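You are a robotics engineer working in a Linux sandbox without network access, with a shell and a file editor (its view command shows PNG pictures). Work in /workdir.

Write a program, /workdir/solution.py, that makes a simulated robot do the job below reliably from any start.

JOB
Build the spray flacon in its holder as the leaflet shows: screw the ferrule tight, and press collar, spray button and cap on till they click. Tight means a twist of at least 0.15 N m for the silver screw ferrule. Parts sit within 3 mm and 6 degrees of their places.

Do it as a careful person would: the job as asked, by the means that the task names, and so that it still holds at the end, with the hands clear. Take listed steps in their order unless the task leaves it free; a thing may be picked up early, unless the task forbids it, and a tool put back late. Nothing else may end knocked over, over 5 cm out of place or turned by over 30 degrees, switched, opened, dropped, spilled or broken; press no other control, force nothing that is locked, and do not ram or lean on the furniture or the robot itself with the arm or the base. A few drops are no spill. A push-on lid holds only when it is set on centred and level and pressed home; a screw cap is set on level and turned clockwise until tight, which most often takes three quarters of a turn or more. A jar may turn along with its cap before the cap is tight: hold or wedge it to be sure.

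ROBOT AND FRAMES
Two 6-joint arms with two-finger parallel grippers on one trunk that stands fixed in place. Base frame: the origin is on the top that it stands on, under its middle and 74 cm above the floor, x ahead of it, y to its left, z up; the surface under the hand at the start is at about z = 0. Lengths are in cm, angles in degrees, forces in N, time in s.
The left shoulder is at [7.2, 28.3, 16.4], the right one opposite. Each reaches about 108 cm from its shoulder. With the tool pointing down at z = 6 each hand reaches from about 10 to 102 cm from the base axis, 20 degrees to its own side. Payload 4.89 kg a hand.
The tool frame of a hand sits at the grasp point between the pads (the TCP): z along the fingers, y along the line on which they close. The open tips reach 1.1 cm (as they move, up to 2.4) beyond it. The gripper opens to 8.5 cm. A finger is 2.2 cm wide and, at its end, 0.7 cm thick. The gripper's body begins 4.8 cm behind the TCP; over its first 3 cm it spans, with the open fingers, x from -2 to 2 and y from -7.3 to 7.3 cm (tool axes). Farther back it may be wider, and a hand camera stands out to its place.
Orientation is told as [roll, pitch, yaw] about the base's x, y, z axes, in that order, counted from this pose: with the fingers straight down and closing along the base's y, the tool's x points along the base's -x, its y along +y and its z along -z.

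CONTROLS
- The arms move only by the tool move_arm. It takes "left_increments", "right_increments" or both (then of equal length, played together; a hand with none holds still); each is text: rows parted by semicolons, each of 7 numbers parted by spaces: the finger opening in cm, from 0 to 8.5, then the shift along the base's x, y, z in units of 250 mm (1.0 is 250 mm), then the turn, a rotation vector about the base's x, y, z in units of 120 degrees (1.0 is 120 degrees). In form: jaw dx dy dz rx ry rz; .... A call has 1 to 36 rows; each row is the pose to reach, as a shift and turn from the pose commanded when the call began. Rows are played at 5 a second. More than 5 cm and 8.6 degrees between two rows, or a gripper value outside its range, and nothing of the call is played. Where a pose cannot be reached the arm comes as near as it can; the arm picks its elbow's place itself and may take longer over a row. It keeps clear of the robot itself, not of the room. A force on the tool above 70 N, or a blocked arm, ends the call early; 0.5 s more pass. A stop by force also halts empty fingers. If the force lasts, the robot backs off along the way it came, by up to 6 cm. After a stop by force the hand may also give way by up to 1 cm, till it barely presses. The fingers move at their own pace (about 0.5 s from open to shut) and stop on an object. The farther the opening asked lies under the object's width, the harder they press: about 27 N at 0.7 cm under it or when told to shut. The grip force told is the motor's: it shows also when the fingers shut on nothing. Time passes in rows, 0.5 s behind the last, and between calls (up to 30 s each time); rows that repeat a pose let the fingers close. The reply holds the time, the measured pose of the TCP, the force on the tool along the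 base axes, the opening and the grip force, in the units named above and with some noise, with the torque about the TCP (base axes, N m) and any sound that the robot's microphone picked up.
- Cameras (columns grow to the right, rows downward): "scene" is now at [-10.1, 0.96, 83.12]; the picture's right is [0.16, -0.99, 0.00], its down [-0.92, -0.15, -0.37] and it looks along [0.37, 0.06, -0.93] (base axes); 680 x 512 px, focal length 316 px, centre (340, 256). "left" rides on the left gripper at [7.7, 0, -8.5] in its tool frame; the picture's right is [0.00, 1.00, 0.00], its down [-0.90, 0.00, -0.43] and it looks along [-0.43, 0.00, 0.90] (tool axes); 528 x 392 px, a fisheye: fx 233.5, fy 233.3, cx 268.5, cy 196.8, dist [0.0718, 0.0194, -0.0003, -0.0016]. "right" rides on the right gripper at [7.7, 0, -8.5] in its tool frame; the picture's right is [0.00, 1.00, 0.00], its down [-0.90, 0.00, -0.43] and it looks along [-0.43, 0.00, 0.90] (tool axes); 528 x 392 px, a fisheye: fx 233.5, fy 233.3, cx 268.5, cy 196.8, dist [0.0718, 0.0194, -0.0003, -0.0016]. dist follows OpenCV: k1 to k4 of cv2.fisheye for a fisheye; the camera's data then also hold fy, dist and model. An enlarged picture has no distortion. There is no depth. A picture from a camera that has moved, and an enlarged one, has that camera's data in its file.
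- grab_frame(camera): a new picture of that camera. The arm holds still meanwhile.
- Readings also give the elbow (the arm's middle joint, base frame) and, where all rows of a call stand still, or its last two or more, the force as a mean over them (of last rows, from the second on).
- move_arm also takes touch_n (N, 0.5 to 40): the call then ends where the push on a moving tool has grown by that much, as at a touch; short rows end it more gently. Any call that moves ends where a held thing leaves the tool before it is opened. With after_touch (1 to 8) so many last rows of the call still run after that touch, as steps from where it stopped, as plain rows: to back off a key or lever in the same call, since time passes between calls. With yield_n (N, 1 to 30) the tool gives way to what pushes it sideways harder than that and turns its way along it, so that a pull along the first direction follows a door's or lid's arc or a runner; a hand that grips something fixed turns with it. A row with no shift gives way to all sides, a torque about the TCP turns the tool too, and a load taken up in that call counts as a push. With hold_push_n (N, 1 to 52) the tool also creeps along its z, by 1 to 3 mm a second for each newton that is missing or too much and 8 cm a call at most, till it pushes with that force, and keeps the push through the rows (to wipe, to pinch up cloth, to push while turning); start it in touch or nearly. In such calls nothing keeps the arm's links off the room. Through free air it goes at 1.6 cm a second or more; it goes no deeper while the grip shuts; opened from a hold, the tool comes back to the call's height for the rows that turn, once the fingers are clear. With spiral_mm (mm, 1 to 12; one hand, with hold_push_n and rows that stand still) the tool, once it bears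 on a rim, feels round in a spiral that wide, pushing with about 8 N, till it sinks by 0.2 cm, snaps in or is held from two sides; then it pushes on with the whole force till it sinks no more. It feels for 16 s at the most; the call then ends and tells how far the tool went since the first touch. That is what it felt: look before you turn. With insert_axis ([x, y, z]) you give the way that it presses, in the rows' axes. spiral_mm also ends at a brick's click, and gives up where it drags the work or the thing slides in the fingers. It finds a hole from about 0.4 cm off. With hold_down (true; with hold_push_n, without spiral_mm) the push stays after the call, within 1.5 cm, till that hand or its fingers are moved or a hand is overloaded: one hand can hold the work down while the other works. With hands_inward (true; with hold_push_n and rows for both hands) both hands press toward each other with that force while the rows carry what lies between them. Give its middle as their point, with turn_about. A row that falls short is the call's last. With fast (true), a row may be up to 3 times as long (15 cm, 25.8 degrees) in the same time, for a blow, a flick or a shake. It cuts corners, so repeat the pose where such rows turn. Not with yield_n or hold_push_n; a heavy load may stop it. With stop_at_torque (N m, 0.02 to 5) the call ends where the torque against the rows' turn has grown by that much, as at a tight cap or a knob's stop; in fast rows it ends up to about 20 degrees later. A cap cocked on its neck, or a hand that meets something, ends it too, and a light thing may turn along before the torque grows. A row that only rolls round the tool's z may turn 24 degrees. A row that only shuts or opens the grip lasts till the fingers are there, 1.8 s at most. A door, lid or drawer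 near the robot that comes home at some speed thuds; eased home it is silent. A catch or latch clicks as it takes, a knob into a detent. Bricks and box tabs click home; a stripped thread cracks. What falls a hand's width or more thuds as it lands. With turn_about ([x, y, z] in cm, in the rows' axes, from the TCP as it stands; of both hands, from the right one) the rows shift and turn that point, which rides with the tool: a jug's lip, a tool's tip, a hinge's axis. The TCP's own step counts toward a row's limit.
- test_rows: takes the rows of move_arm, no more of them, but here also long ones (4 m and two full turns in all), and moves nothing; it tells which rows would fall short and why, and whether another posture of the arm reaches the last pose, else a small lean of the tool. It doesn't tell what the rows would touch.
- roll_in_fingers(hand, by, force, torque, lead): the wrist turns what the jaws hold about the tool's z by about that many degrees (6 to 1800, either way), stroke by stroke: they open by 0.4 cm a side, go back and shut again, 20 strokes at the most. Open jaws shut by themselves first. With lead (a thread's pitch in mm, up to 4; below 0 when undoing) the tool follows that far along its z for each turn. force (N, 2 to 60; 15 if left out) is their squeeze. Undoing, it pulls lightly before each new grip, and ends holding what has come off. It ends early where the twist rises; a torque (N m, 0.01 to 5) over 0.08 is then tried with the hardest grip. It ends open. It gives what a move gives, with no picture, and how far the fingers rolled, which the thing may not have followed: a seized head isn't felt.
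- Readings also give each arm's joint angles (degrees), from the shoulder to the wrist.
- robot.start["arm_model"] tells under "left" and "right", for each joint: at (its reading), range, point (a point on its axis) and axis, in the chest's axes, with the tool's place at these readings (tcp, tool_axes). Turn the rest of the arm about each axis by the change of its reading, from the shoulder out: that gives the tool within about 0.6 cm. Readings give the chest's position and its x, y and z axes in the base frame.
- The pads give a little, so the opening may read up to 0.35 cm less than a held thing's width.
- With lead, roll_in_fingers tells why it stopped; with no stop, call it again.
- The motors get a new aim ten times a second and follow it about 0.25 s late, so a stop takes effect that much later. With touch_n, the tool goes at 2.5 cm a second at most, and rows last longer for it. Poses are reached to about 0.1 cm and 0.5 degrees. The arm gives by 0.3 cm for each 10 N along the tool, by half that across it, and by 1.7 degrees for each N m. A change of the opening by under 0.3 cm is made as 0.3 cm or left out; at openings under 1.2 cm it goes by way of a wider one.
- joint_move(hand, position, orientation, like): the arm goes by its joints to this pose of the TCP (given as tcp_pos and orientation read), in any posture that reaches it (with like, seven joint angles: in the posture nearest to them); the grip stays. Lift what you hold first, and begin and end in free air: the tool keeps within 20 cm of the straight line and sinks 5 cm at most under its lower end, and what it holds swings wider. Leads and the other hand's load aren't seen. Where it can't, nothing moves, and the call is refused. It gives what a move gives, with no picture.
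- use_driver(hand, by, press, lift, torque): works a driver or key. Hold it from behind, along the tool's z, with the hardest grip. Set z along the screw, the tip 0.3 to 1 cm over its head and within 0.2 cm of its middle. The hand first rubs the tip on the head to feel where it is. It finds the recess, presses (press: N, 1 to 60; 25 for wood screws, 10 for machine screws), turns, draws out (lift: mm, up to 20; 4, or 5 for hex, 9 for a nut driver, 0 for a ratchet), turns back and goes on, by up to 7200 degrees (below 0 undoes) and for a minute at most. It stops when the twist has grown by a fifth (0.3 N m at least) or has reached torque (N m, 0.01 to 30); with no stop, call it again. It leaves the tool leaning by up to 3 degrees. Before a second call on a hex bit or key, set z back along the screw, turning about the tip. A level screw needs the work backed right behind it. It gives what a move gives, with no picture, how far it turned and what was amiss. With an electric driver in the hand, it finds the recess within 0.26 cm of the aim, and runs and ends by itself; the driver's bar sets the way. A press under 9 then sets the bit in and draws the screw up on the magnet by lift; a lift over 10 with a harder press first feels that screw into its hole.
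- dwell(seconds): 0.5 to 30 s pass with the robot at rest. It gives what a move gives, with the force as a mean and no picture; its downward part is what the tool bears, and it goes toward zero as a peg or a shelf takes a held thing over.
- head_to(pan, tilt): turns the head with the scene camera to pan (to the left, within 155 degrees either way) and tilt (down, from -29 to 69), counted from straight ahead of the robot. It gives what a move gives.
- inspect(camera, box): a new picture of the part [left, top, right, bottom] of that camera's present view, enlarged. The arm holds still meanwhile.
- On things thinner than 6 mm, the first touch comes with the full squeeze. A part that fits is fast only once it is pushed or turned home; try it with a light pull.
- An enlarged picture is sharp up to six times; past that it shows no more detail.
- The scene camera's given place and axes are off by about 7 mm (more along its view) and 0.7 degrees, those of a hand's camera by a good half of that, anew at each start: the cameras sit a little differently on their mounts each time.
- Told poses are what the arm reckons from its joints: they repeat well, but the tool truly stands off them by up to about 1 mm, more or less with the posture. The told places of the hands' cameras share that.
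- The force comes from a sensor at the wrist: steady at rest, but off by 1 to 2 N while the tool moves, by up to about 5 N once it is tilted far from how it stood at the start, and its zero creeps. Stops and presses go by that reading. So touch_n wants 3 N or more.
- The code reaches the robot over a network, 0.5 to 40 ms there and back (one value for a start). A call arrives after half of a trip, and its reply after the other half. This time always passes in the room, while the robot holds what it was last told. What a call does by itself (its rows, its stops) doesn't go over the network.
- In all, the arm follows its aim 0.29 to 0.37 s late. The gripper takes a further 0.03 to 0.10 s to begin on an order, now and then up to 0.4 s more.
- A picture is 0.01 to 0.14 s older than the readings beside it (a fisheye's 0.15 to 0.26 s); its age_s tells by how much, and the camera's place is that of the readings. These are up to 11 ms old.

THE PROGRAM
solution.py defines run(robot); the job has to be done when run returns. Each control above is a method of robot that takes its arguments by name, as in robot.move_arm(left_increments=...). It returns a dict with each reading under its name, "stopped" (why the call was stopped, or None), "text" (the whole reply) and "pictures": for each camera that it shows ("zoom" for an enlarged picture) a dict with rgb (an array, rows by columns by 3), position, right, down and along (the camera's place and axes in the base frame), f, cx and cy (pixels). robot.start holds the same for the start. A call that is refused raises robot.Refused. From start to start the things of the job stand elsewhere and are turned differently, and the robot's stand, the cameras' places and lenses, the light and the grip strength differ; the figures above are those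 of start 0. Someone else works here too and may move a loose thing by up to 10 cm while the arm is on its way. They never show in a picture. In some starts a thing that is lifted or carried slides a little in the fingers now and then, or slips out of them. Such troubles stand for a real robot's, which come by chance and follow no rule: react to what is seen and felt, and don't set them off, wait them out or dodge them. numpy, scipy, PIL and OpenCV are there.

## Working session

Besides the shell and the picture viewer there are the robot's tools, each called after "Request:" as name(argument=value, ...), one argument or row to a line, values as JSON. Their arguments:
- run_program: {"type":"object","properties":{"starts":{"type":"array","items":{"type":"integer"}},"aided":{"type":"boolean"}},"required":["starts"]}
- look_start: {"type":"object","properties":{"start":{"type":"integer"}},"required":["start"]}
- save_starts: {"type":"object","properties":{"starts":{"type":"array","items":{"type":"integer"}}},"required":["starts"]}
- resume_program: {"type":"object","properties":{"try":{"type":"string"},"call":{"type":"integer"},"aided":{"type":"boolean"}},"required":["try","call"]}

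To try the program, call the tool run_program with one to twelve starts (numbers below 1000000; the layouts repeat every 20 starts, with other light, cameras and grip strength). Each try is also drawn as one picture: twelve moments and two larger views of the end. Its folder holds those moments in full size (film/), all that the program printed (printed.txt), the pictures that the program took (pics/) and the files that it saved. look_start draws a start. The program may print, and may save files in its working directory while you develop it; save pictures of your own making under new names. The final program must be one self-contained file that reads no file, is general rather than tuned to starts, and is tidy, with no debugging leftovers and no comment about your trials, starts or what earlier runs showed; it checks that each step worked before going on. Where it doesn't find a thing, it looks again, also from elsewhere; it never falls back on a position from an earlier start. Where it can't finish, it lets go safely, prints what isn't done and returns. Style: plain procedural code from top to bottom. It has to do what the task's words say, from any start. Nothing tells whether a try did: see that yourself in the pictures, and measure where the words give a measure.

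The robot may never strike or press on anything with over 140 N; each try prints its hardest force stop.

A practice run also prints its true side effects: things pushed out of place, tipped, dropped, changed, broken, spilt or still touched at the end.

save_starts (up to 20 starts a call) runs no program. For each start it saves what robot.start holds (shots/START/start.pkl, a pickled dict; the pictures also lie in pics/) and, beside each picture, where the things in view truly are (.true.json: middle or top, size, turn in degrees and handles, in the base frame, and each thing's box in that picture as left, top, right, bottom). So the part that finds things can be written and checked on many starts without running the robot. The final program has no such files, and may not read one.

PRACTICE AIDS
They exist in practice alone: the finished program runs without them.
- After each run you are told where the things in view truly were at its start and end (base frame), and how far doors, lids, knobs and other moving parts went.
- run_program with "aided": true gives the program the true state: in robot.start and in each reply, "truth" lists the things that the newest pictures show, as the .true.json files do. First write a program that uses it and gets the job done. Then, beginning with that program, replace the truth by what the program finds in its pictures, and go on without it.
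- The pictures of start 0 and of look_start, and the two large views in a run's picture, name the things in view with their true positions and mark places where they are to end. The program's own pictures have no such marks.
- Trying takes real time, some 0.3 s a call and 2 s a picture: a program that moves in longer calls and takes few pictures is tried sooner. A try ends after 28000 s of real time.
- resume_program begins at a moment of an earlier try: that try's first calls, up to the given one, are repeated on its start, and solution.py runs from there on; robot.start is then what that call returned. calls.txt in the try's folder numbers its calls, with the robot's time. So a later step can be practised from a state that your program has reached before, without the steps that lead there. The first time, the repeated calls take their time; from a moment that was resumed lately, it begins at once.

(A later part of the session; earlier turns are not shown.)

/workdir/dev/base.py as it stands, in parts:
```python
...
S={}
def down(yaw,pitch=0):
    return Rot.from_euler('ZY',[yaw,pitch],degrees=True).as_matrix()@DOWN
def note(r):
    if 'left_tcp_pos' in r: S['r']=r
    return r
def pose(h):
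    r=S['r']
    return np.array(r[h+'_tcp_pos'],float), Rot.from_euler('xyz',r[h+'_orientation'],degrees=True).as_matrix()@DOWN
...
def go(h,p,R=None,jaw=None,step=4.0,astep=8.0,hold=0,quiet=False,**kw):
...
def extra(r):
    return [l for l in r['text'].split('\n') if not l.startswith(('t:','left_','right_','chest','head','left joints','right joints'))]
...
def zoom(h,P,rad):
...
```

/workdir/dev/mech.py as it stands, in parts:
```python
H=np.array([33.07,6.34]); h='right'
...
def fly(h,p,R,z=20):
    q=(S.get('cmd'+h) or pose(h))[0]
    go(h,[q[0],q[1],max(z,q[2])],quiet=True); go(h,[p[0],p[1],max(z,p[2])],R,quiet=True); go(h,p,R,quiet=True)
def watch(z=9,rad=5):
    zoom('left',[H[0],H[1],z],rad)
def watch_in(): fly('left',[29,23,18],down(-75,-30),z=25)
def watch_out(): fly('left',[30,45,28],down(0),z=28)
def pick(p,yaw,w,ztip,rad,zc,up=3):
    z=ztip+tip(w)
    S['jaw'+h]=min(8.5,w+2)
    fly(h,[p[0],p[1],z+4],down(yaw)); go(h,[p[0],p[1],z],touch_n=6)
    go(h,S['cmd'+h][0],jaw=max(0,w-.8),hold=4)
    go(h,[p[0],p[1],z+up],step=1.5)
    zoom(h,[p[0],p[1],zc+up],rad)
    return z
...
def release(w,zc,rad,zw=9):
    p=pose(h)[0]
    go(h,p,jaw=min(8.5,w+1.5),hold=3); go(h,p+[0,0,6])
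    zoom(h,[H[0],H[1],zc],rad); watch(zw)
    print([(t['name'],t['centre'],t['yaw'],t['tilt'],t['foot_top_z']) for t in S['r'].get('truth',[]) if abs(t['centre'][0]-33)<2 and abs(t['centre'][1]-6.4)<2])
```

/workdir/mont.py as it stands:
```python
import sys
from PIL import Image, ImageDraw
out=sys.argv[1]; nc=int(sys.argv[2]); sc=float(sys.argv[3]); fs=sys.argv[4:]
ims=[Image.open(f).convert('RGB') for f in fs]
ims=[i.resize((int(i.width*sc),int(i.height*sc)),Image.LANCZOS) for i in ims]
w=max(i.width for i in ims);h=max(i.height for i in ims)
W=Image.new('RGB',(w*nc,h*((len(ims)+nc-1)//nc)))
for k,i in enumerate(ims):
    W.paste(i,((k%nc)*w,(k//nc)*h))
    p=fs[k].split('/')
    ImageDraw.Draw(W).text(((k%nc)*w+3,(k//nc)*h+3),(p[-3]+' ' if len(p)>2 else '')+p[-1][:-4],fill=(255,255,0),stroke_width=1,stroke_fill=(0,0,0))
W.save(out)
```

View /workdir/pics/a.png

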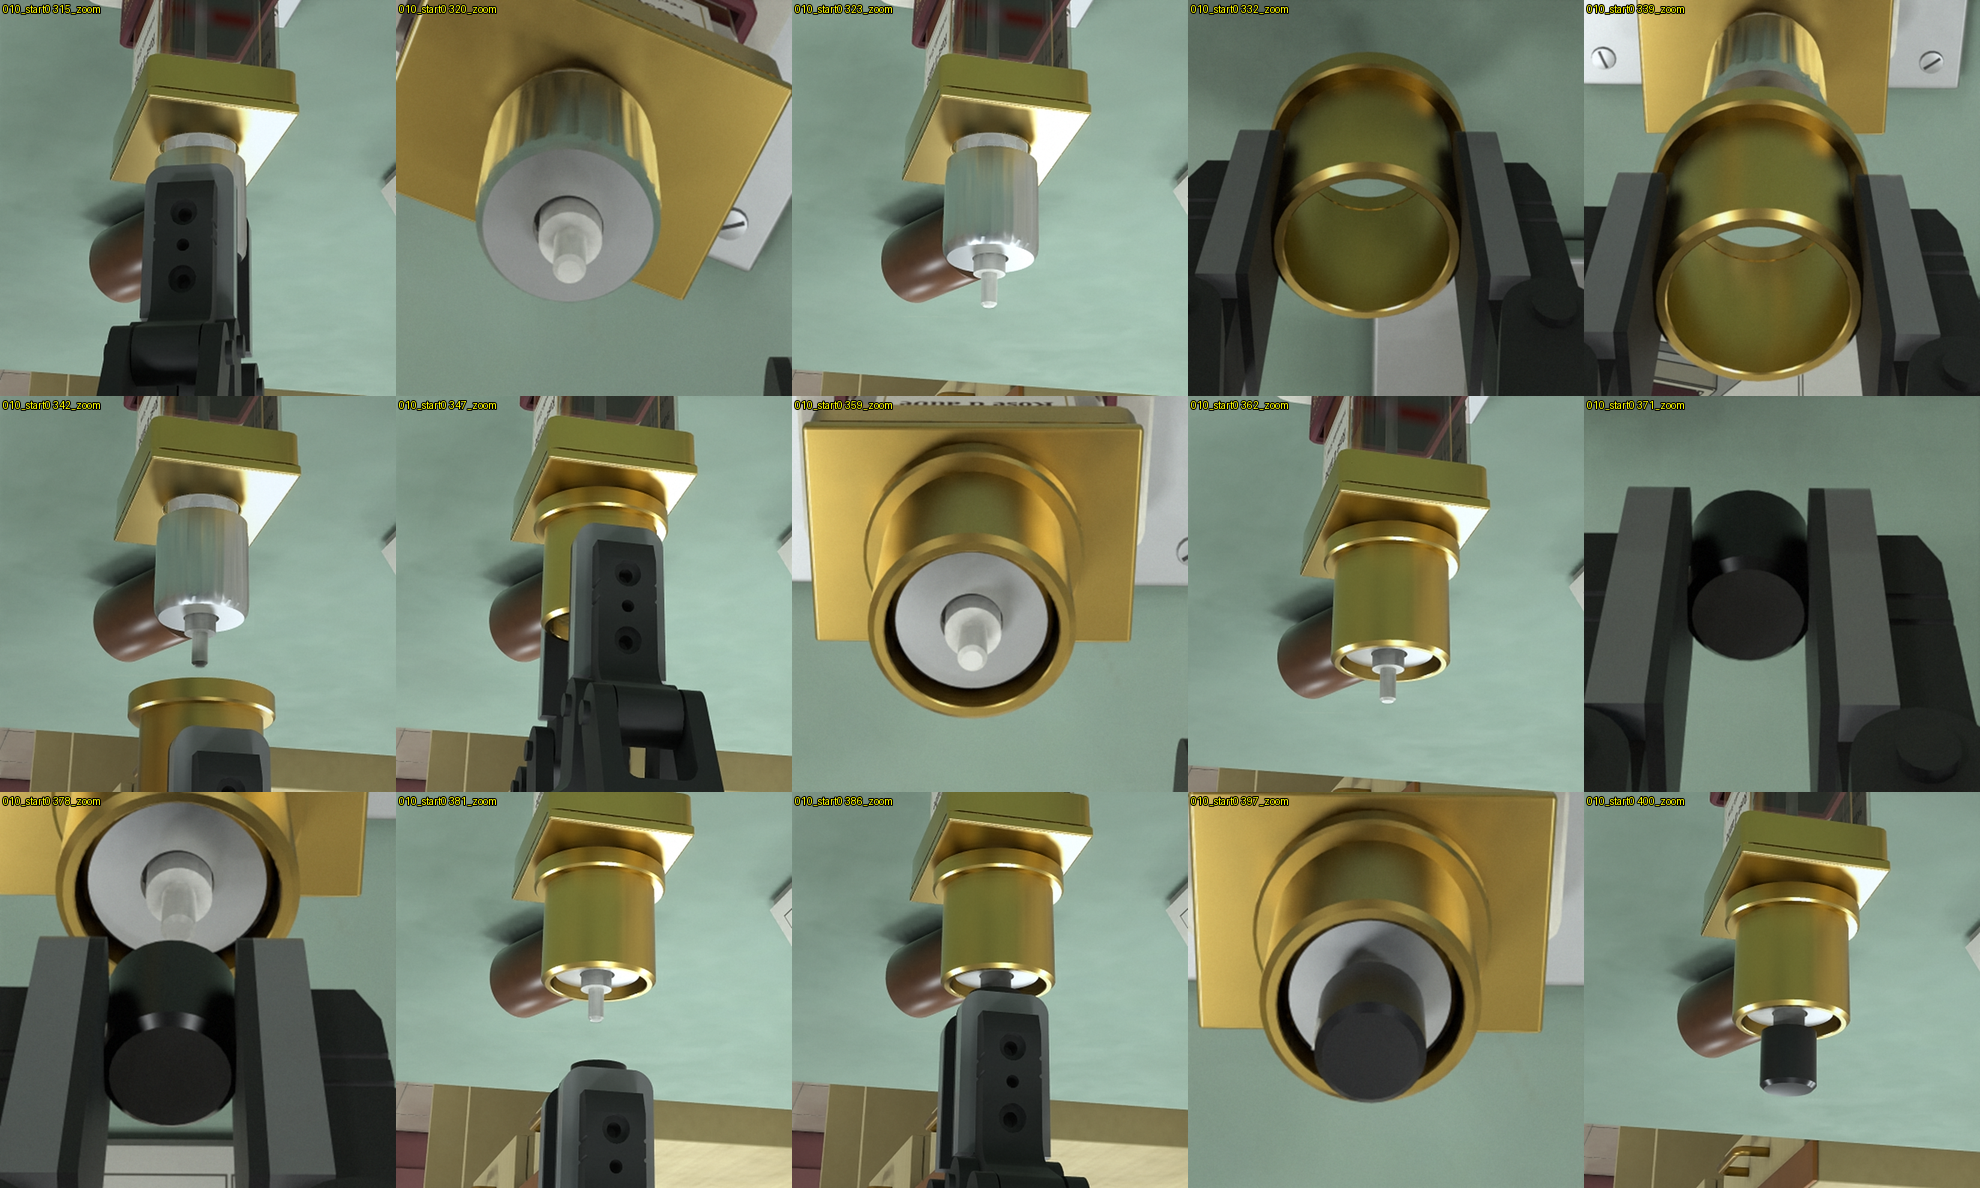

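```bash
cd /workdir; R=runs/010_start0; grep -A12 COLLAR $R/printed.txt | tail -9| cut -c1-260
```

```text
go r [33.    6.36 11.23] {'touch_n': 6} -> [33.03, 6.37, 12.41] [0.1, 0.2, 0.2] F [-0.2, 0.0, 2.2] T [-0.01, -0.02, 0.0] w 2.96 26.9 t 348.7 ['stopped in row 19 (right hand): TOUCH; ']
   rest [33.03, 6.37, 12.41] [0.0, -0.1, 1.8]
go r [33.    6.36 11.73] {'touch_n': 10} -> [33.05, 6.39, 12.41] [0.1, 0.2, 0.2] F [-0.2, -0.1, 2.0] T [0.01, -0.03, 0.02] w 2.96 26.2 t 352.3 ['stopped in row 5 (right hand): TOUCH; ']
   rest [33.05, 6.4, 12.41] [-0.2, 0.0, 1.6] []
go r [33.    6.36 11.73] {'touch_n': 20} -> [33.07, 6.44, 12.33] [0.2, 0.0, 0.2] F [-0.7, -0.2, 16.7] T [-0.07, -0.02, 0.0] w 2.96 26.5 t 355.0 []
   rest [33.08, 6.44, 12.33] [-0.8, -0.2, 16.4] []
go r [33.    6.36 11.73] {'touch_n': 30} -> [33.08, 6.45, 12.32] [0.2, 0.0, 0.2] F [-0.6, 0.0, 16.2] T [-0.06, -0.03, 0.01] w 2.96 26.7 t 356.9 []
   rest [33.08, 6.45, 12.32] [-0.3, -0.3, 16.5] []
go r [33.08  6.45 12.32] {} -> [33.14, 6.41, 12.25] [0.2, 0.0, 0.2] F [0.0, -0.1, 0.3] T [0.01, 0.0, -0.01] w 4.49 0.0 t 359.4 []
```

```bash
cd /workdir; cat > dev/e6.py <<'E'
def rest():
    r=note(S['robot'].dwell(seconds=.5)); print('   rest',r[h+'_tcp_pos'],r[h+'_orientation'],r[h+'_wrist_force'],r[h+'_torque'],r[h+'_grip_width'],extra(r))
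def tr(n):
    r=note(S['robot'].grab_frame(camera=h)); print([t for t in r['truth'] if n in t['name']])
def run(robot):
    S['robot']=robot; note(robot.start); note(robot.dwell(seconds=.5))
    H[:]=[33.0,6.36]
    S['jaw'+h]=3.9
    go(h,[33,6.36,12.6],down(30),astep=23); go(h,[33,6.36,12.6],down(180),astep=23); go(h,[33,6.36,12.6],jaw=0,hold=2)
    go(h,[33,6.36,12.5],down(30),astep=23,stop_at_torque=.15);go(h,[33,6.36,12.39],down(-120),astep=23,stop_at_torque=.15); tr('ferrule')
    go(h,S['cmd'+h][0],jaw=3.9,hold=2)
    go(h,[33,6.36,12.4],down(30),astep=23); go(h,[33,6.36,12.4],down(180),astep=23); go(h,[33,6.36,12.4],jaw=0,hold=2)
    go(h,[33,6.36,12.32],down(66),astep=15,stop_at_torque=.1); tr('ferrule')
    for yaw in range(62,20,-4):
        go(h,[33,6.36,12.3],down(yaw),hold=3)
        if yaw in (50,38,22): tr('ferrule')
        if S['r'][h+'_torque'][2]>.3: break
    rest();rest(); tr('ferrule')
    go(h,S['cmd'+h][0],jaw=3.9,hold=2); tr('ferrule')
    r=note(robot.roll_in_fingers(hand=h,by=90,force=27,torque=.25,lead=2.5)); print(r['text']); tr('ferrule')
    S['cmd'+h]=None
    go(h,pose(h)[0]+[0,0,6])
    print('COLLAR'); z=pick([23.73,.08],0,3.0,1.2,3,1.5)
    fly(h,[33,6.36,z+13],down(0)); go(h,[33,6.36,z+8],touch_n=6,step=.4)
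    for f in (18,22,26,30):
        r=go(h,S['cmd'+h][0],hold_push_n=f,hold=5)
        if 'heard' in r['text']: break
    rest(); release(3,11,2.8,10)
    print('CAP'); watch_out()
    a=np.array([np.cos(np.radians(245)),np.sin(np.radians(245)),0]); c=np.array([37,-20.95,1.95])
    R=down(65,-30); t=R[:,2]; print(t,a)
    S['jaw'+h]=6.5; p=c+.5*a-t*1.2
    fly(h,p-t*6,R); go(h,p,touch_n=5); go(h,p,jaw=0,hold=3); go(h,p+[0,0,6]); zoom(h,c+[0,0,6],4)
    R2=down(-100,60); go(h,[35,-22,12],down(-20,15)); go(h,[35,-22,12],R2); print(S['r']['right_joint angles']); zoom(h,np.array([35,-22,12])+R2[:,2]*1.2,4); robot.grab_frame(camera='scene')
    go(h,[35,-22,6]); go(h,[35,-22,2],touch_n=4,step=.3); p=S['cmd'+h][0]; go(h,p,jaw=7,hold=3); go(h,p-R2[:,2]*6+[0,0,3]); tr('cap')
    c=np.array([35,-22,0])+R2[:,2]*1.2; go(h,[c[0],c[1],12],down(-100)); zoom(h,[c[0],c[1],4],3.5); tr('cap')
    t=[t for t in S['r']['truth'] if 'cap' in t['name']][0]
    z=pick([t['centre'][0],t['centre'][1]-.15],-90,3.9,2.8,4,3)
    fly(h,[33,6.36,z+15],down(0)); watch_in(); watch(14,6); go(h,[33,6.36,z+8],touch_n=5,step=.4)
    for f in (10,14,18,22,26,30):
        r=go(h,S['cmd'+h][0],hold_push_n=f,hold=5)
        if 'heard' in r['text']: break
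    rest(); release(3.9,13,3.5,10)
    pickle.dump(S['log'],open('log.pkl','wb'))
E
cat dev/base.py dev/mech.py dev/e6.py > solution.py
```

```text
(no output)
```

Request:
resume_program(
  try="008_start0",
  call=244,
  aided=true,
)

```text
start 0: the program crashed; ended at 258 s after 2 calls; force stops 0; side effects: none; picture: runs/011_start0/film.png
truly, at the start (base frame, cm): leather sleeve middle [25.2, 13.1, 1.8], turned -178.0 degrees; square flacon middle [35.7, -6.0, 4.5], turned -8.0 degrees; gold shoulder plate middle [41.0, 0.1, 0.6], turned 173.0 degrees; blue neck insert middle [27.6, 18.5, 0.8], turned 151.0 degrees; dip tube pump middle [42.0, 20.5, 5.8], turned -90.0 degrees; silver screw ferrule middle [23.6, -8.2, 1.3], turned -94.0 degrees; gold collar middle [23.8, 0.2, 1.6], turned -23.0 degrees; black spray button middle [15.5, 6.0, 0.7], turned -8.0 degrees; walnut cap middle [37.0, -20.8, 1.9], turned 65.0 degrees; flacon leaflet middle [56.2, 7.8, 13.3], turned -90.0 degrees; red hose coupling middle [37.9, 48.5, 0.8], turned -90.0 degrees
truly, at the end (base frame, cm): leather sleeve middle [33.0, 6.5, 2.6], turned -91.0 degrees; square flacon middle [33.0, 6.5, 5.7], turned -92.0 degrees; gold shoulder plate middle [33.0, 6.5, 8.1], turned 88.0 degrees; dip tube pump middle [33.0, 6.4, 7.7], turned -62.0 degrees; silver screw ferrule middle [33.0, 6.5, 10.7], turned 55.0 degrees; gold collar middle [23.8, 0.2, 1.6], turned -23.0 degrees; black spray button middle [15.5, 6.0, 0.7], turned -8.0 degrees; walnut cap middle [37.0, -20.8, 1.9], turned 65.0 degrees; flacon leaflet middle [56.2, 7.8, 13.3], turned -90.0 degrees; red hose coupling middle [37.9, 48.5, 0.8], turned -90.0 degrees
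Traceback (most recent call last):
  File "solution.py", line 84, in run
    go(h,[33,6.36,12.6],down(30),astep=23); go(h,[33,6.36,12.6],down(180),astep=23); go(h,[33,6.36,12.6],jaw=0,hold=2)
    ~~^^^^^^^^^^^^^^^^^^^^^^^^^^^^^^^^^^^^
  File "solution.py", line 25, in go
    r=note(S['robot'].move_arm(**{h+'_increments':rows_to(h,p,R,jaw,step,astep,hold)},**kw))
           ~~~~~~~~~~~~~~~~~~~^^^^^^^^^^^^^^^^^^^^^^^^^^^^^^^^^^^^^^^^^^^^^^^^^^^^^^^^^^^^^
Refused: row 1 steps farther than a row can; nothing moved
```

```bash
cd /workdir; R=runs/011_start0; grep -v "^left\|^chest\|^head" $R/printed.txt | cut -c1-330 | head -c 9000; Z=($R/pics/*zoom.png); echo ${#Z[@]}; python3 mont.py pics/a.png 5 .75 ${Z[@]: -10}; tail -1 $R/calls.txt
```

```text
Traceback (most recent call last):
  File "solution.py", line 84, in run
    go(h,[33,6.36,12.6],down(30),astep=23); go(h,[33,6.36,12.6],down(180),astep=23); go(h,[33,6.36,12.6],jaw=0,hold=2)
    ~~^^^^^^^^^^^^^^^^^^^^^^^^^^^^^^^^^^^^
  File "solution.py", line 25, in go
    r=note(S['robot'].move_arm(**{h+'_increments':rows_to(h,p,R,jaw,step,astep,hold)},**kw))
           ~~~~~~~~~~~~~~~~~~~^^^^^^^^^^^^^^^^^^^^^^^^^^^^^^^^^^^^^^^^^^^^^^^^^^^^^^^^^^^^^
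Refused: row 1 steps farther than a row can; nothing moved
1
245 258.1 s dwellTraceback (most recent call last):
  File "/workdir/mont.py", line 6, in <module>
    w=max(i.width for i in ims);h=max(i.height for i in ims)
ValueError: max() iterable argument is empty
```

View /workdir/pics/a.png

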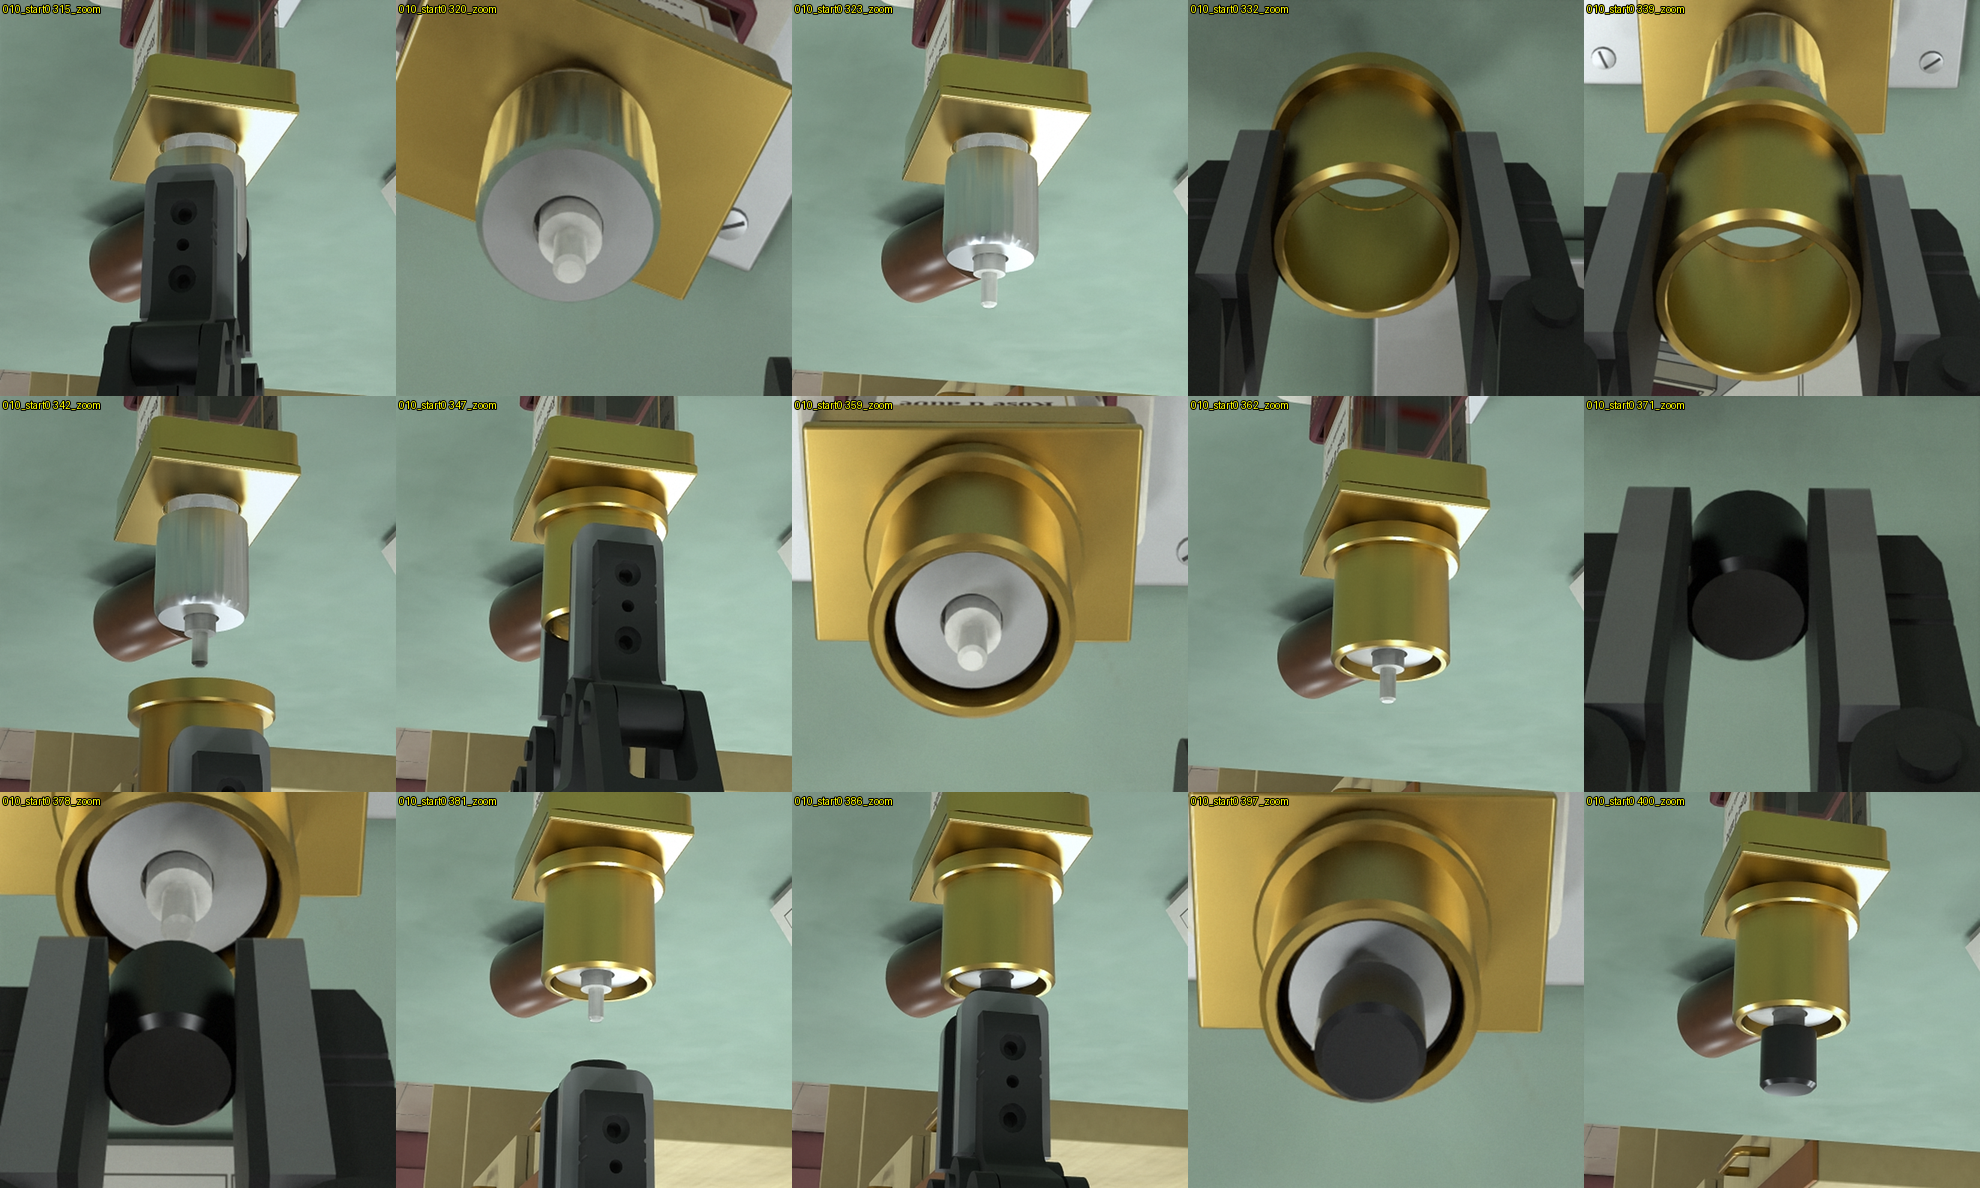

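```bash
cd /workdir; python3 - <<'E'
s=open('dev/e6.py').read()
s=s.replace("go(h,[33,6.36,12.6],down(30),astep=23); go(h,[33,6.36,12.6],down(180),astep=23)","go(h,[33,6.36,12.6],down(-120)); go(h,[33,6.36,12.6],down(30),astep=23); go(h,[33,6.36,12.6],down(180),astep=23)")
s=s.replace("go(h,[33,6.36,12.5],down(30),astep=23,stop_at_torque=.15);go(h,[33,6.36,12.39],down(-120),astep=23,stop_at_torque=.15)","go(h,[33,6.36,12.6],down(30),astep=15,hold_push_n=4,stop_at_torque=.15);go(h,S['cmd'+h][0],down(-120),astep=23,stop_at_torque=.15)")
s=s.replace("    go(h,[33,6.36,12.4],down(30),astep=23);","    go(h,[33,6.36,12.4]); go(h,[33,6.36,12.4],down(30),astep=23);")
s=s.replace("down(66),astep=15","down(66),astep=8")
open('dev/e6.py','w').write(s)
E
cat dev/base.py dev/mech.py dev/e6.py > solution.py
```

```text
(no output)
```

Request:
resume_program(
  try="008_start0",
  call=244,
  aided=true,
)

```text
start 0: the program ran to its end; ended at 421 s after 123 calls; force stops 0; side effects: none; picture: runs/012_start0/film.png
truly, at the start (base frame, cm): leather sleeve middle [25.2, 13.1, 1.8], turned -178.0 degrees; square flacon middle [35.7, -6.0, 4.5], turned -8.0 degrees; gold shoulder plate middle [41.0, 0.1, 0.6], turned 173.0 degrees; blue neck insert middle [27.6, 18.5, 0.8], turned 151.0 degrees; dip tube pump middle [42.0, 20.5, 5.8], turned -90.0 degrees; silver screw ferrule middle [23.6, -8.2, 1.3], turned -94.0 degrees; gold collar middle [23.8, 0.2, 1.6], turned -23.0 degrees; black spray button middle [15.5, 6.0, 0.7], turned -8.0 degrees; walnut cap middle [37.0, -20.8, 1.9], turned 65.0 degrees; flacon leaflet middle [56.2, 7.8, 13.3], turned -90.0 degrees; red hose coupling middle [37.9, 48.5, 0.8], turned -90.0 degrees
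truly, at the end (base frame, cm): leather sleeve middle [33.0, 6.3, 3.2], turned -90.0 degrees; square flacon middle [33.1, 5.4, 6.2], turned -90.0 degrees; gold shoulder plate middle [33.1, 4.8, 8.5], turned 90.0 degrees; dip tube pump middle [33.1, 4.8, 8.2], turned -60.0 degrees; silver screw ferrule middle [33.1, 4.2, 10.8], turned -20.0 degrees; gold collar middle [33.1, 4.2, 10.6], turned -18.0 degrees; black spray button middle [15.5, 6.0, 0.7], turned -8.0 degrees; walnut cap middle [42.1, -22.0, 1.9], turned -13.0 degrees; flacon leaflet middle [56.2, 7.8, 13.3], turned -90.0 degrees; red hose coupling middle [37.9, 48.5, 0.8], turned -90.0 degrees; red hose coupling middle [37.9, 58.5, 0.8], turned -90.0 degrees
]
go r [ 35.18 -20.98  12.  ] {} -> [34.22, -23.0, 12.01] [-0.2, -0.2, -100.2] F [0.2, 0.0, 0.4] T [-0.01, 0.01, -0.01] w 6.99 0.0 t 375.7 []
[{'name': 'walnut cap', 'centre': [42.5, -22.3, 1.9], 'size': [3.9, 3.9, 5.2], 'yaw': -21.0, 'tilt': 90, 'foot_top_z': [-0.6, 4.5]}]
go r [ 42.5  -22.45   5.04] {'touch_n': 6} -> [41.59, -24.48, 5.05] [0.2, 0.0, -90.3] F [-0.4, 0.1, 0.2] T [-0.03, -0.06, 0.0] w 5.88 0.0 t 382.6 []
go r [ 42.5  -22.45   5.04] {} -> [41.61, -24.44, 5.31] [0.2, -0.2, -90.6] F [-0.8, 0.5, 1.2] T [-0.09, 0.04, 0.01] w 3.31 1.2 t 384.6 ['stopped in row 3 (right hand): the held thing left the tool; the commanded pose is now the measured one']
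go r [ 42.5  -22.45   8.04] {} -> [41.59, -24.47, 7.92] [0.0, -0.3, -90.3] F [0.0, -0.1, -0.1] T [0.01, -0.01, -0.02] w 3.12 0.0 t 386.4 []
go r [33.    6.36 13.04] {'touch_n': 5} -> [32.16, 4.42, 15.18] [0.4, -0.4, -0.3] F [-0.3, -0.5, 1.5] T [0.04, -0.03, 0.0] w 3.12 0.0 t 402.0 ['stopped in row 15 (right hand): TOUCH; ']
go r [33.    6.36 15.18] {'hold_push_n': 10} -> [32.17, 4.49, 15.09] [0.5, -0.4, -0.3] F [-1.1, 0.4, 10.9] T [0.25, -0.15, 0.01] w 3.2 1.1 t 403.9 []
go r [33.    6.36 15.09] {'hold_push_n': 14} -> [32.15, 4.47, 15.05] [0.7, -0.5, -0.3] F [-0.3, 1.2, 13.6] T [0.33, -0.1, 0.02] w 3.24 2.2 t 405.8 []
go r [33.    6.36 15.05] {'hold_push_n': 18} -> [32.17, 4.44, 14.36] [0.3, -0.3, -0.3] F [0.5, 2.3, 5.4] T [-0.03, -0.02, 0.0] w 3.56 1.2 t 408.4 []
go r [33.    6.36 14.36] {'hold_push_n': 22} -> [32.19, 4.44, 13.08] [-0.2, -0.4, -0.4] F [0.5, 1.0, 11.1] T [-0.34, -0.16, -0.04] w 4.2 12.6 t 410.3 []
go r [33.    6.36 13.08] {'hold_push_n': 26} -> [32.16, 4.41, 11.02] [0.0, -0.2, -0.4] F [0.5, 0.4, 5.3] T [-0.18, -0.06, -0.01] w 4.84 6.3 t 412.2 []
go r [33.    6.36 11.02] {'hold_push_n': 30} -> [32.11, 4.42, 9.68] [0.2, -0.4, -0.4] F [0.3, 1.7, 5.6] T [0.0, -0.03, 0.0] w 7.24 2.2 t 414.8 []
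   rest [32.19, 4.55, 10.0] [0.4, -0.6, -0.3] [-0.2, 4.3, 11.9] [0.1, -0.03, 0.01] 6.12 []
go r [32.19  4.55 10.  ] {} -> [31.39, 2.68, 10.24] [0.4, -0.4, -0.5] F [1.1, 1.3, 10.3] T [0.03, -0.06, -0.03] w 6.28 3.3 t 417.3 []
go r [32.19  4.55 16.  ] {} -> [31.28, 2.55, 15.83] [0.0, -0.2, -0.4] F [0.2, 0.0, -0.4] T [-0.02, 0.01, -0.01] w 5.43 0.1 t 419.1 []
[('leather sleeve', [33.0, 6.3, 3.2], -90.0, 15, [0.8, 5.7]), ('square flacon', [33.1, 5.4, 6.2], -90.0, 15, [1.2, 11.2]), ('gold shoulder plate', [33.1, 4.8, 8.5], 90.0, 15, [7.2, 9.8]), ('dip tube pump', [33.1, 4.8, 8.2], -60.0, 15, [2.9, 13.5])]
```

```bash
cd /workdir; R=runs/012_start0; grep -v "^left\|^chest\|^head" $R/printed.txt | cut -c1-330 | head -c 8500; Z=($R/pics/*zoom.png); echo ${#Z[@]}; python3 mont.py pics/a.png 5 .75 ${Z[@]}; tail -1 $R/calls.txt
```

```text
go r [33.    6.36 12.6 ] {} -> [33.01, 6.31, 12.59] [0.1, 0.0, -120.1] F [-0.1, 0.0, 0.4] T [-0.01, -0.03, 0.02] w 3.87 0.0 t 259.2 []
go r [33.    6.36 12.6 ] {} -> [32.99, 6.32, 12.56] [0.2, 0.2, 29.8] F [-0.3, -0.1, 1.0] T [0.0, -0.05, 0.01] w 3.93 0.2 t 261.3 []
go r [33.    6.36 12.6 ] {} -> [32.98, 6.33, 12.59] [0.2, -0.2, 179.8] F [-0.3, -0.1, 0.4] T [0.0, -0.04, -0.01] w 3.93 0.1 t 263.4 []
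go r [33.    6.36 12.6 ] {} -> [32.98, 6.33, 12.6] [0.2, -0.1, 179.8] F [-0.4, -0.3, 0.8] T [0.05, -0.08, 0.01] w 2.41 26.9 t 264.9 []
go r [33.    6.36 12.6 ] {'hold_push_n': 4, 'stop_at_torque': 0.15} -> [33.01, 6.36, 12.47] [0.0, -0.1, 29.9] F [-0.1, -0.1, 3.0] T [0.0, -0.02, 0.03] w 2.41 26.3 t 267.6 []
go r [33.    6.36 12.47] {'stop_at_torque': 0.15} -> [32.99, 6.31, 12.39] [0.0, -0.1, -119.9] F [-0.3, 0.7, 0.8] T [-0.04, 0.02, 0.02] w 2.41 26.5 t 269.7 []
[{'name': 'silver screw ferrule', 'centre': [33.0, 6.5, 10.5], 'size': [2.4, 2.4, 2.6], 'yaw': 115.0, 'tilt': 0, 'foot_top_z': [9.2, 11.8]}]
go r [33.    6.36 12.47] {} -> [32.98, 6.31, 12.39] [0.1, -0.1, -120.0] F [0.1, 0.2, 0.4] T [-0.03, 0.01, -0.01] w 3.93 0.1 t 271.3 []
go r [33.    6.36 12.4 ] {} -> [32.99, 6.33, 12.31] [0.0, -0.1, -120.0] F [0.0, 0.4, 0.3] T [-0.06, 0.0, 0.0] w 3.87 0.0 t 272.2 []
go r [33.    6.36 12.4 ] {} -> [32.98, 6.33, 12.29] [0.1, 0.0, 29.8] F [-0.1, 0.2, 0.6] T [-0.04, -0.03, 0.01] w 3.93 0.1 t 274.3 []
go r [33.    6.36 12.4 ] {} -> [32.98, 6.34, 12.26] [0.0, 0.1, 179.8] F [-0.4, 0.1, 0.3] T [-0.01, -0.07, 0.01] w 3.93 0.1 t 276.4 []
go r [33.    6.36 12.4 ] {} -> [32.98, 6.35, 12.28] [-0.1, 0.1, 179.8] F [-0.6, 0.5, 0.8] T [0.0, -0.11, 0.01] w 2.41 26.4 t 277.9 []
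go r [33.    6.36 12.32] {'stop_at_torque': 0.1} -> [32.99, 6.4, 12.2] [-0.2, 0.2, 66.1] F [0.1, -0.3, 0.3] T [0.06, -0.03, 0.02] w 2.41 27.1 t 281.6 []
[{'name': 'silver screw ferrule', 'centre': [33.0, 6.5, 10.4], 'size': [2.4, 2.4, 2.6], 'yaw': 2.0, 'tilt': 0, 'foot_top_z': [9.1, 11.7]}]
go r [33.    6.36 12.3 ] {} -> [32.99, 6.41, 12.2] [-0.2, 0.2, 61.9] F [-0.1, 0.1, 0.4] T [-0.02, -0.06, 0.04] w 2.41 27.0 t 283.1 []
go r [33.    6.36 12.3 ] {} -> [32.99, 6.41, 12.19] [-0.2, 0.2, 58.3] F [-0.1, -0.4, 0.0] T [0.06, -0.05, 0.04] w 2.41 26.4 t 284.6 []
go r [33.    6.36 12.3 ] {} -> [33.0, 6.41, 12.19] [-0.2, 0.2, 54.0] F [0.1, -0.3, 0.7] T [0.04, -0.03, 0.07] w 2.41 26.6 t 286.1 []
go r [33.    6.36 12.3 ] {} -> [33.0, 6.41, 12.19] [-0.2, 0.2, 50.0] F [0.4, 0.2, 0.5] T [-0.02, 0.03, 0.1] w 2.41 27.0 t 287.6 []
[{'name': 'silver screw ferrule', 'centre': [33.0, 6.5, 10.4], 'size': [2.4, 2.4, 2.6], 'yaw': -15.0, 'tilt': 0, 'foot_top_z': [9.1, 11.7]}]
go r [33.    6.36 12.3 ] {} -> [33.0, 6.41, 12.19] [-0.1, 0.2, 46.2] F [0.3, -0.1, 0.5] T [0.0, 0.03, 0.15] w 2.41 26.2 t 289.1 []
go r [33.    6.36 12.3 ] {} -> [33.0, 6.41, 12.19] [-0.1, 0.2, 42.3] F [0.2, -0.2, 0.2] T [0.02, -0.01, 0.15] w 2.41 27.2 t 290.6 []
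go r [33.    6.36 12.3 ] {} -> [33.0, 6.41, 12.19] [-0.1, 0.2, 38.5] F [-0.1, -0.1, 0.3] T [-0.02, -0.04, 0.13] w 2.41 27.2 t 292.1 []
[{'name': 'silver screw ferrule', 'centre': [33.0, 6.5, 10.4], 'size': [2.4, 2.4, 2.6], 'yaw': -18.0, 'tilt': 0, 'foot_top_z': [9.1, 11.7]}]
go r [33.    6.36 12.3 ] {} -> [33.01, 6.41, 12.19] [0.1, 0.0, 34.2] F [0.4, 0.0, 0.5] T [0.01, -0.02, 0.11] w 2.37 26.8 t 293.6 []
go r [33.    6.36 12.3 ] {} -> [33.01, 6.4, 12.19] [0.0, 0.0, 30.3] F [0.5, -0.4, 0.1] T [0.02, 0.02, 0.08] w 2.37 26.8 t 295.1 []
go r [33.    6.36 12.3 ] {} -> [33.02, 6.4, 12.18] [0.0, 0.0, 26.5] F [-0.6, -0.4, 0.6] T [0.01, -0.12, 0.18] w 2.31 26.9 t 296.6 []
go r [33.    6.36 12.3 ] {} -> [33.01, 6.41, 12.18] [0.0, -0.1, 22.5] F [-0.1, -0.4, 0.6] T [0.04, -0.06, 0.23] w 2.31 26.6 t 298.1 []
[{'name': 'silver screw ferrule', 'centre': [33.0, 6.5, 10.4], 'size': [2.4, 2.4, 2.6], 'yaw': -21.0, 'tilt': 0, 'foot_top_z': [9.1, 11.7]}]
   rest [33.01, 6.41, 12.18] [0.0, -0.1, 22.4] [0.1, 0.0, 0.2] [-0.02, -0.02, 0.16] 2.31 []
   rest [33.01, 6.41, 12.18] [0.0, -0.1, 22.3] [-0.7, -0.5, 0.3] [0.05, -0.14, 0.14] 2.31 []
[{'name': 'silver screw ferrule', 'centre': [33.0, 6.5, 10.4], 'size': [2.4, 2.4, 2.6], 'yaw': -21.0, 'tilt': 0, 'foot_top_z': [9.1, 11.7]}]
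go r [33.    6.36 12.3 ] {} -> [33.01, 6.41, 12.18] [0.0, -0.1, 21.8] F [-0.5, -0.4, 0.0] T [0.04, -0.08, -0.01] w 3.96 0.0 t 301.7 []
[{'name': 'silver screw ferrule', 'centre': [33.0, 6.5, 10.4], 'size': [2.4, 2.4, 2.6], 'yaw': -21.0, 'tilt': 0, 'foot_top_z': [9.1, 11.7]}]
t: 313.8
right_tcp_pos: [32.98, 6.41, 12.19]
right_orientation: [0.0, 0.1, 16.1]
right_wrist_force: [0.0, -0.1, 0.5]
right_mean force: [-0.07, 0.13, 0.46]
right_torque: [0.02, -0.02, -0.01]
right_grip_width: 3.6
right_grip_force: 0.0
right_joint angles: [46.9, 14.7, 0.0, 107.9, 122.5, 90.0, 30.8]
right_elbow: [12.91, -33.69, 57.51]
fingers rolled: 5.0
strokes: 2
stopped: the twist at the wrist rose to the torque asked for
[{'name': 'silver screw ferrule', 'centre': [33.0, 6.5, 10.4], 'size': [2.4, 2.4, 2.6], 'yaw': -18.0, 'tilt': 0, 'foot_top_z': [9.1, 11.7]}]
go r [32.98  6.41 18.19] {} -> [32.98, 6.39, 18.18] [0.0, 0.0, 16.1] F [-0.1, -0.3, 0.0] T [0.02, -0.03, -0.01] w 3.93 0.1 t 314.9 []
COLLAR
go r [23.73  0.08  3.53] {'touch_n': 6} -> [23.71, 0.02, 3.54] [0.1, -0.1, 0.1] F [-0.2, -0.2, 0.3] T [0.03, -0.04, 0.0] w 5.01 0.1 t 321.6 []
go r [23.73  0.08  3.53] {} -> [23.7, 0.02, 3.52] [0.1, -0.1, -0.4] F [0.2, 0.0, 0.5] T [-0.01, 0.03, 0.01] w 2.96 26.3 t 323.5 []
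go r [23.73  0.08  6.53] {} -> [23.75, 0.03, 6.55] [0.1, -0.1, -0.4] F [-0.3, -0.2, -0.7] T [0.01, -0.05, -0.02] w 2.96 26.4 t 324.6 []
go r [33.    6.36 11.53] {'touch_n': 6} -> [33.02, 6.38, 12.35] [0.1, -0.1, -0.4] F [-0.4, -0.3, 1.5] T [0.02, -0.06, 0.0] w 2.96 25.9 t 332.7 ['stopped in row 13 (right hand): TOUCH; ']
go r [33.    6.36 12.35] {'hold_push_n': 18} -> [33.08, 6.41, 12.2] [0.3, -0.2, -0.4] F [-2.5, -1.0, 15.9] T [0.0, -0.01, -0.02] w 2.96 25.8 t 334.6 []
go r [33.    6.36 12.2 ] {'hold_push_n': 22} -> [33.04, 6.41, 11.89] [0.3, -0.3, -0.5] F [-2.6, -1.1, 21.1] T [-0.11, 0.0, -0.05] w 2.92 25.5 t 336.5 ['heard: snap']
   rest [33.04, 6.42, 11.89] [0.3, -0.3, -0.5] [-2.4, -0.8, 21.2] [-0.13, 0.03, -0.07] 2.92 []
go r [33.04  6.42 11.89] {} -> [33.06, 6.41, 11.06] [0.2, 0.1, 0.0] F [-0.4, -0.1, 0.1] T [0.0, -0.06, -0.01] w 4.52 0.0 t 340.0 []
go r [33.04  6.42 17.89] {} -> [33.04, 6.4, 16.99] [0.2, 0.1, 0.0] F [0.3, -0.3, 0.2] T [0.04, 0.04, -0.01] w 4.52 0.1 t 341.1 []
[('leather sleeve', [33.0, 6.5, 2.6], -89.0, 0, [0.8, 4.4]), ('square flacon', [33.0, 6.5, 5.7], -89.0, 0, [1.2, 10.2]), ('gold shoulder plate', [33.0, 6.5, 8.1], 91.0, 0, [7.5, 8.7]), ('dip tube pump', [33.0, 6.5, 7.7], -61.0, 0, [2.6, 12.9]), ('silver screw ferrule', [33.0, 6.5, 10.4], -19.0, 0, [9.1, 11.7]), ('gold collar', [
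CAP
[ 0.21130913  0.45315389 -0.8660254 ] [-0.42261826 -0.90630779  0.        ]
go r [ 36.54 -21.95   2.99] {'touch_n': 5} -> [35.57, -23.96, 5.92] [0.2, -30.0, 64.8] F [-1.1, -1.0, 1.6] T [0.05, -0.09, -0.03] w 6.53 0.1 t 354.3 ["right hand out of reach, approached as far as the arm can: row 1 (row 1: the arm would meet the robot's body; short by 1.4 cm and 0.0 degrees)"]
go r [ 36.54 -21.95   2.99] {} -> [35.57, -23.96, 5.92] [0.1, -30.1, 64.8] F [-1.3, -1.0, 1.4] T [0.06, -0.1, -0.03] w 0.0 15.4 t 356.2 []
go r [ 36.54 -21.95   8.99] {} -> [35.54, -23.98, 11.92] [0.1, -30.0, 64.8] F [-1.3, -0.3, 1.1] T [-0.02, -0.12, -0.08] w 0.0 14.6 t 357.4 []
go r [ 35 -22  12] {} -> [34.1, -24.01, 14.92] [-0.3, 14.9, -20.2] F [0.1, -0.5, -0.2] T [0.04, 0.06, -0.01] w 0.0 14.4 t 361.5 []
go r [ 35 -22  12] {} -> [34.09, -24.0, 14.92] [-0.2, 60.0, -100.2] F [-2.2, -1.7, 2.0] T [-0.09, -0.06, -0.21] w 0.0 14.8 t 364.6 []
[-39.2, -29.2, 0.0, 149.9, 80.5, 40.9, 41.9]
go r [ 35 -22   6] {} -> [34.01, -23.97, 8.94] [-0.2, 60.1, -100.1] F [-1.9, -1.6, 2.4] T [-0.15, -0.02, -0.18] w 0.0 14.6 t 366.7 []
go r [ 35 -22   2] {'touch_n': 4} -> [34.02, -23.94, 5.3] [-0.3, 60.1, -100.2] F [-2.6, -1.2, 3.4] T [-0.16, -0.04, -0.19] w 0.0 14.9 t 370.2 ['stopped in row 14 (right hand): TOUCH; ']
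go r [ 35.  -22.    5.3] {} -> [34.08, -24.03, 5.28] [-0.1, 60.0, -100.1] F [-2.3, -1.3, 2.3] T [-0.15, -0.05, -0.24] w 6.99 0.1 t 372.3 []
go r [ 34.1  -27.12  11.3 ] {} -> [33.13, -29.1, 11.27] [0.2, 59.9, -100.0] F [-2.0, -1.1, 2.4] T [-0.17, -0.02, -0.21] w 6.99 0.1 t 373.4 []
[{'name': 'walnut cap', 'centre': [42.5, -22.3, 1.9], 'size': [3.9, 3.9, 5.2], 'yaw': -21.0, 'tilt': 90, 'foot_top_z': [-0.6, 4.5]}]
go r [ 35.18 -20.98  12.  ] {11
367 421.2 s inspect
```

```bash
cd /workdir; cat > dev/e7.py <<'E'
def both(pl,pr):
    n=int(np.ceil(max(np.linalg.norm(np.array(p)-pose(h)[0]) for h,p in(('left',pl),('right',pr)))/4.8))
    kw={h+'_increments':'; '.join(' '.join('%.5f'%v for v in [8.5,*((np.array(p)-pose(h)[0])*min(k,n)/n/25),0,0,0]) for k in range(1,n+3)) for h,p in(('left',pl),('right',pr))}
    r=note(S['robot'].move_arm(**kw)); print(r['left_tcp_pos'],r['right_tcp_pos'],extra(r))
def run(robot):
    S['robot']=robot; note(robot.start)
    both([*pose('left')[0][:2],36],[*pose('right')[0][:2],36])
    for x in (28,46):
        both([x,18,36],[x,-18,36])
        for h in ('left','right'):
            p=robot.grab_frame(camera=h)['pictures'][h]
            robot.inspect(camera=h,box=[int(p['cx']-125),0,int(p['cx']+125),250])
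E
cat dev/base.py dev/e7.py > solution.py
```

```text
(no output)
```

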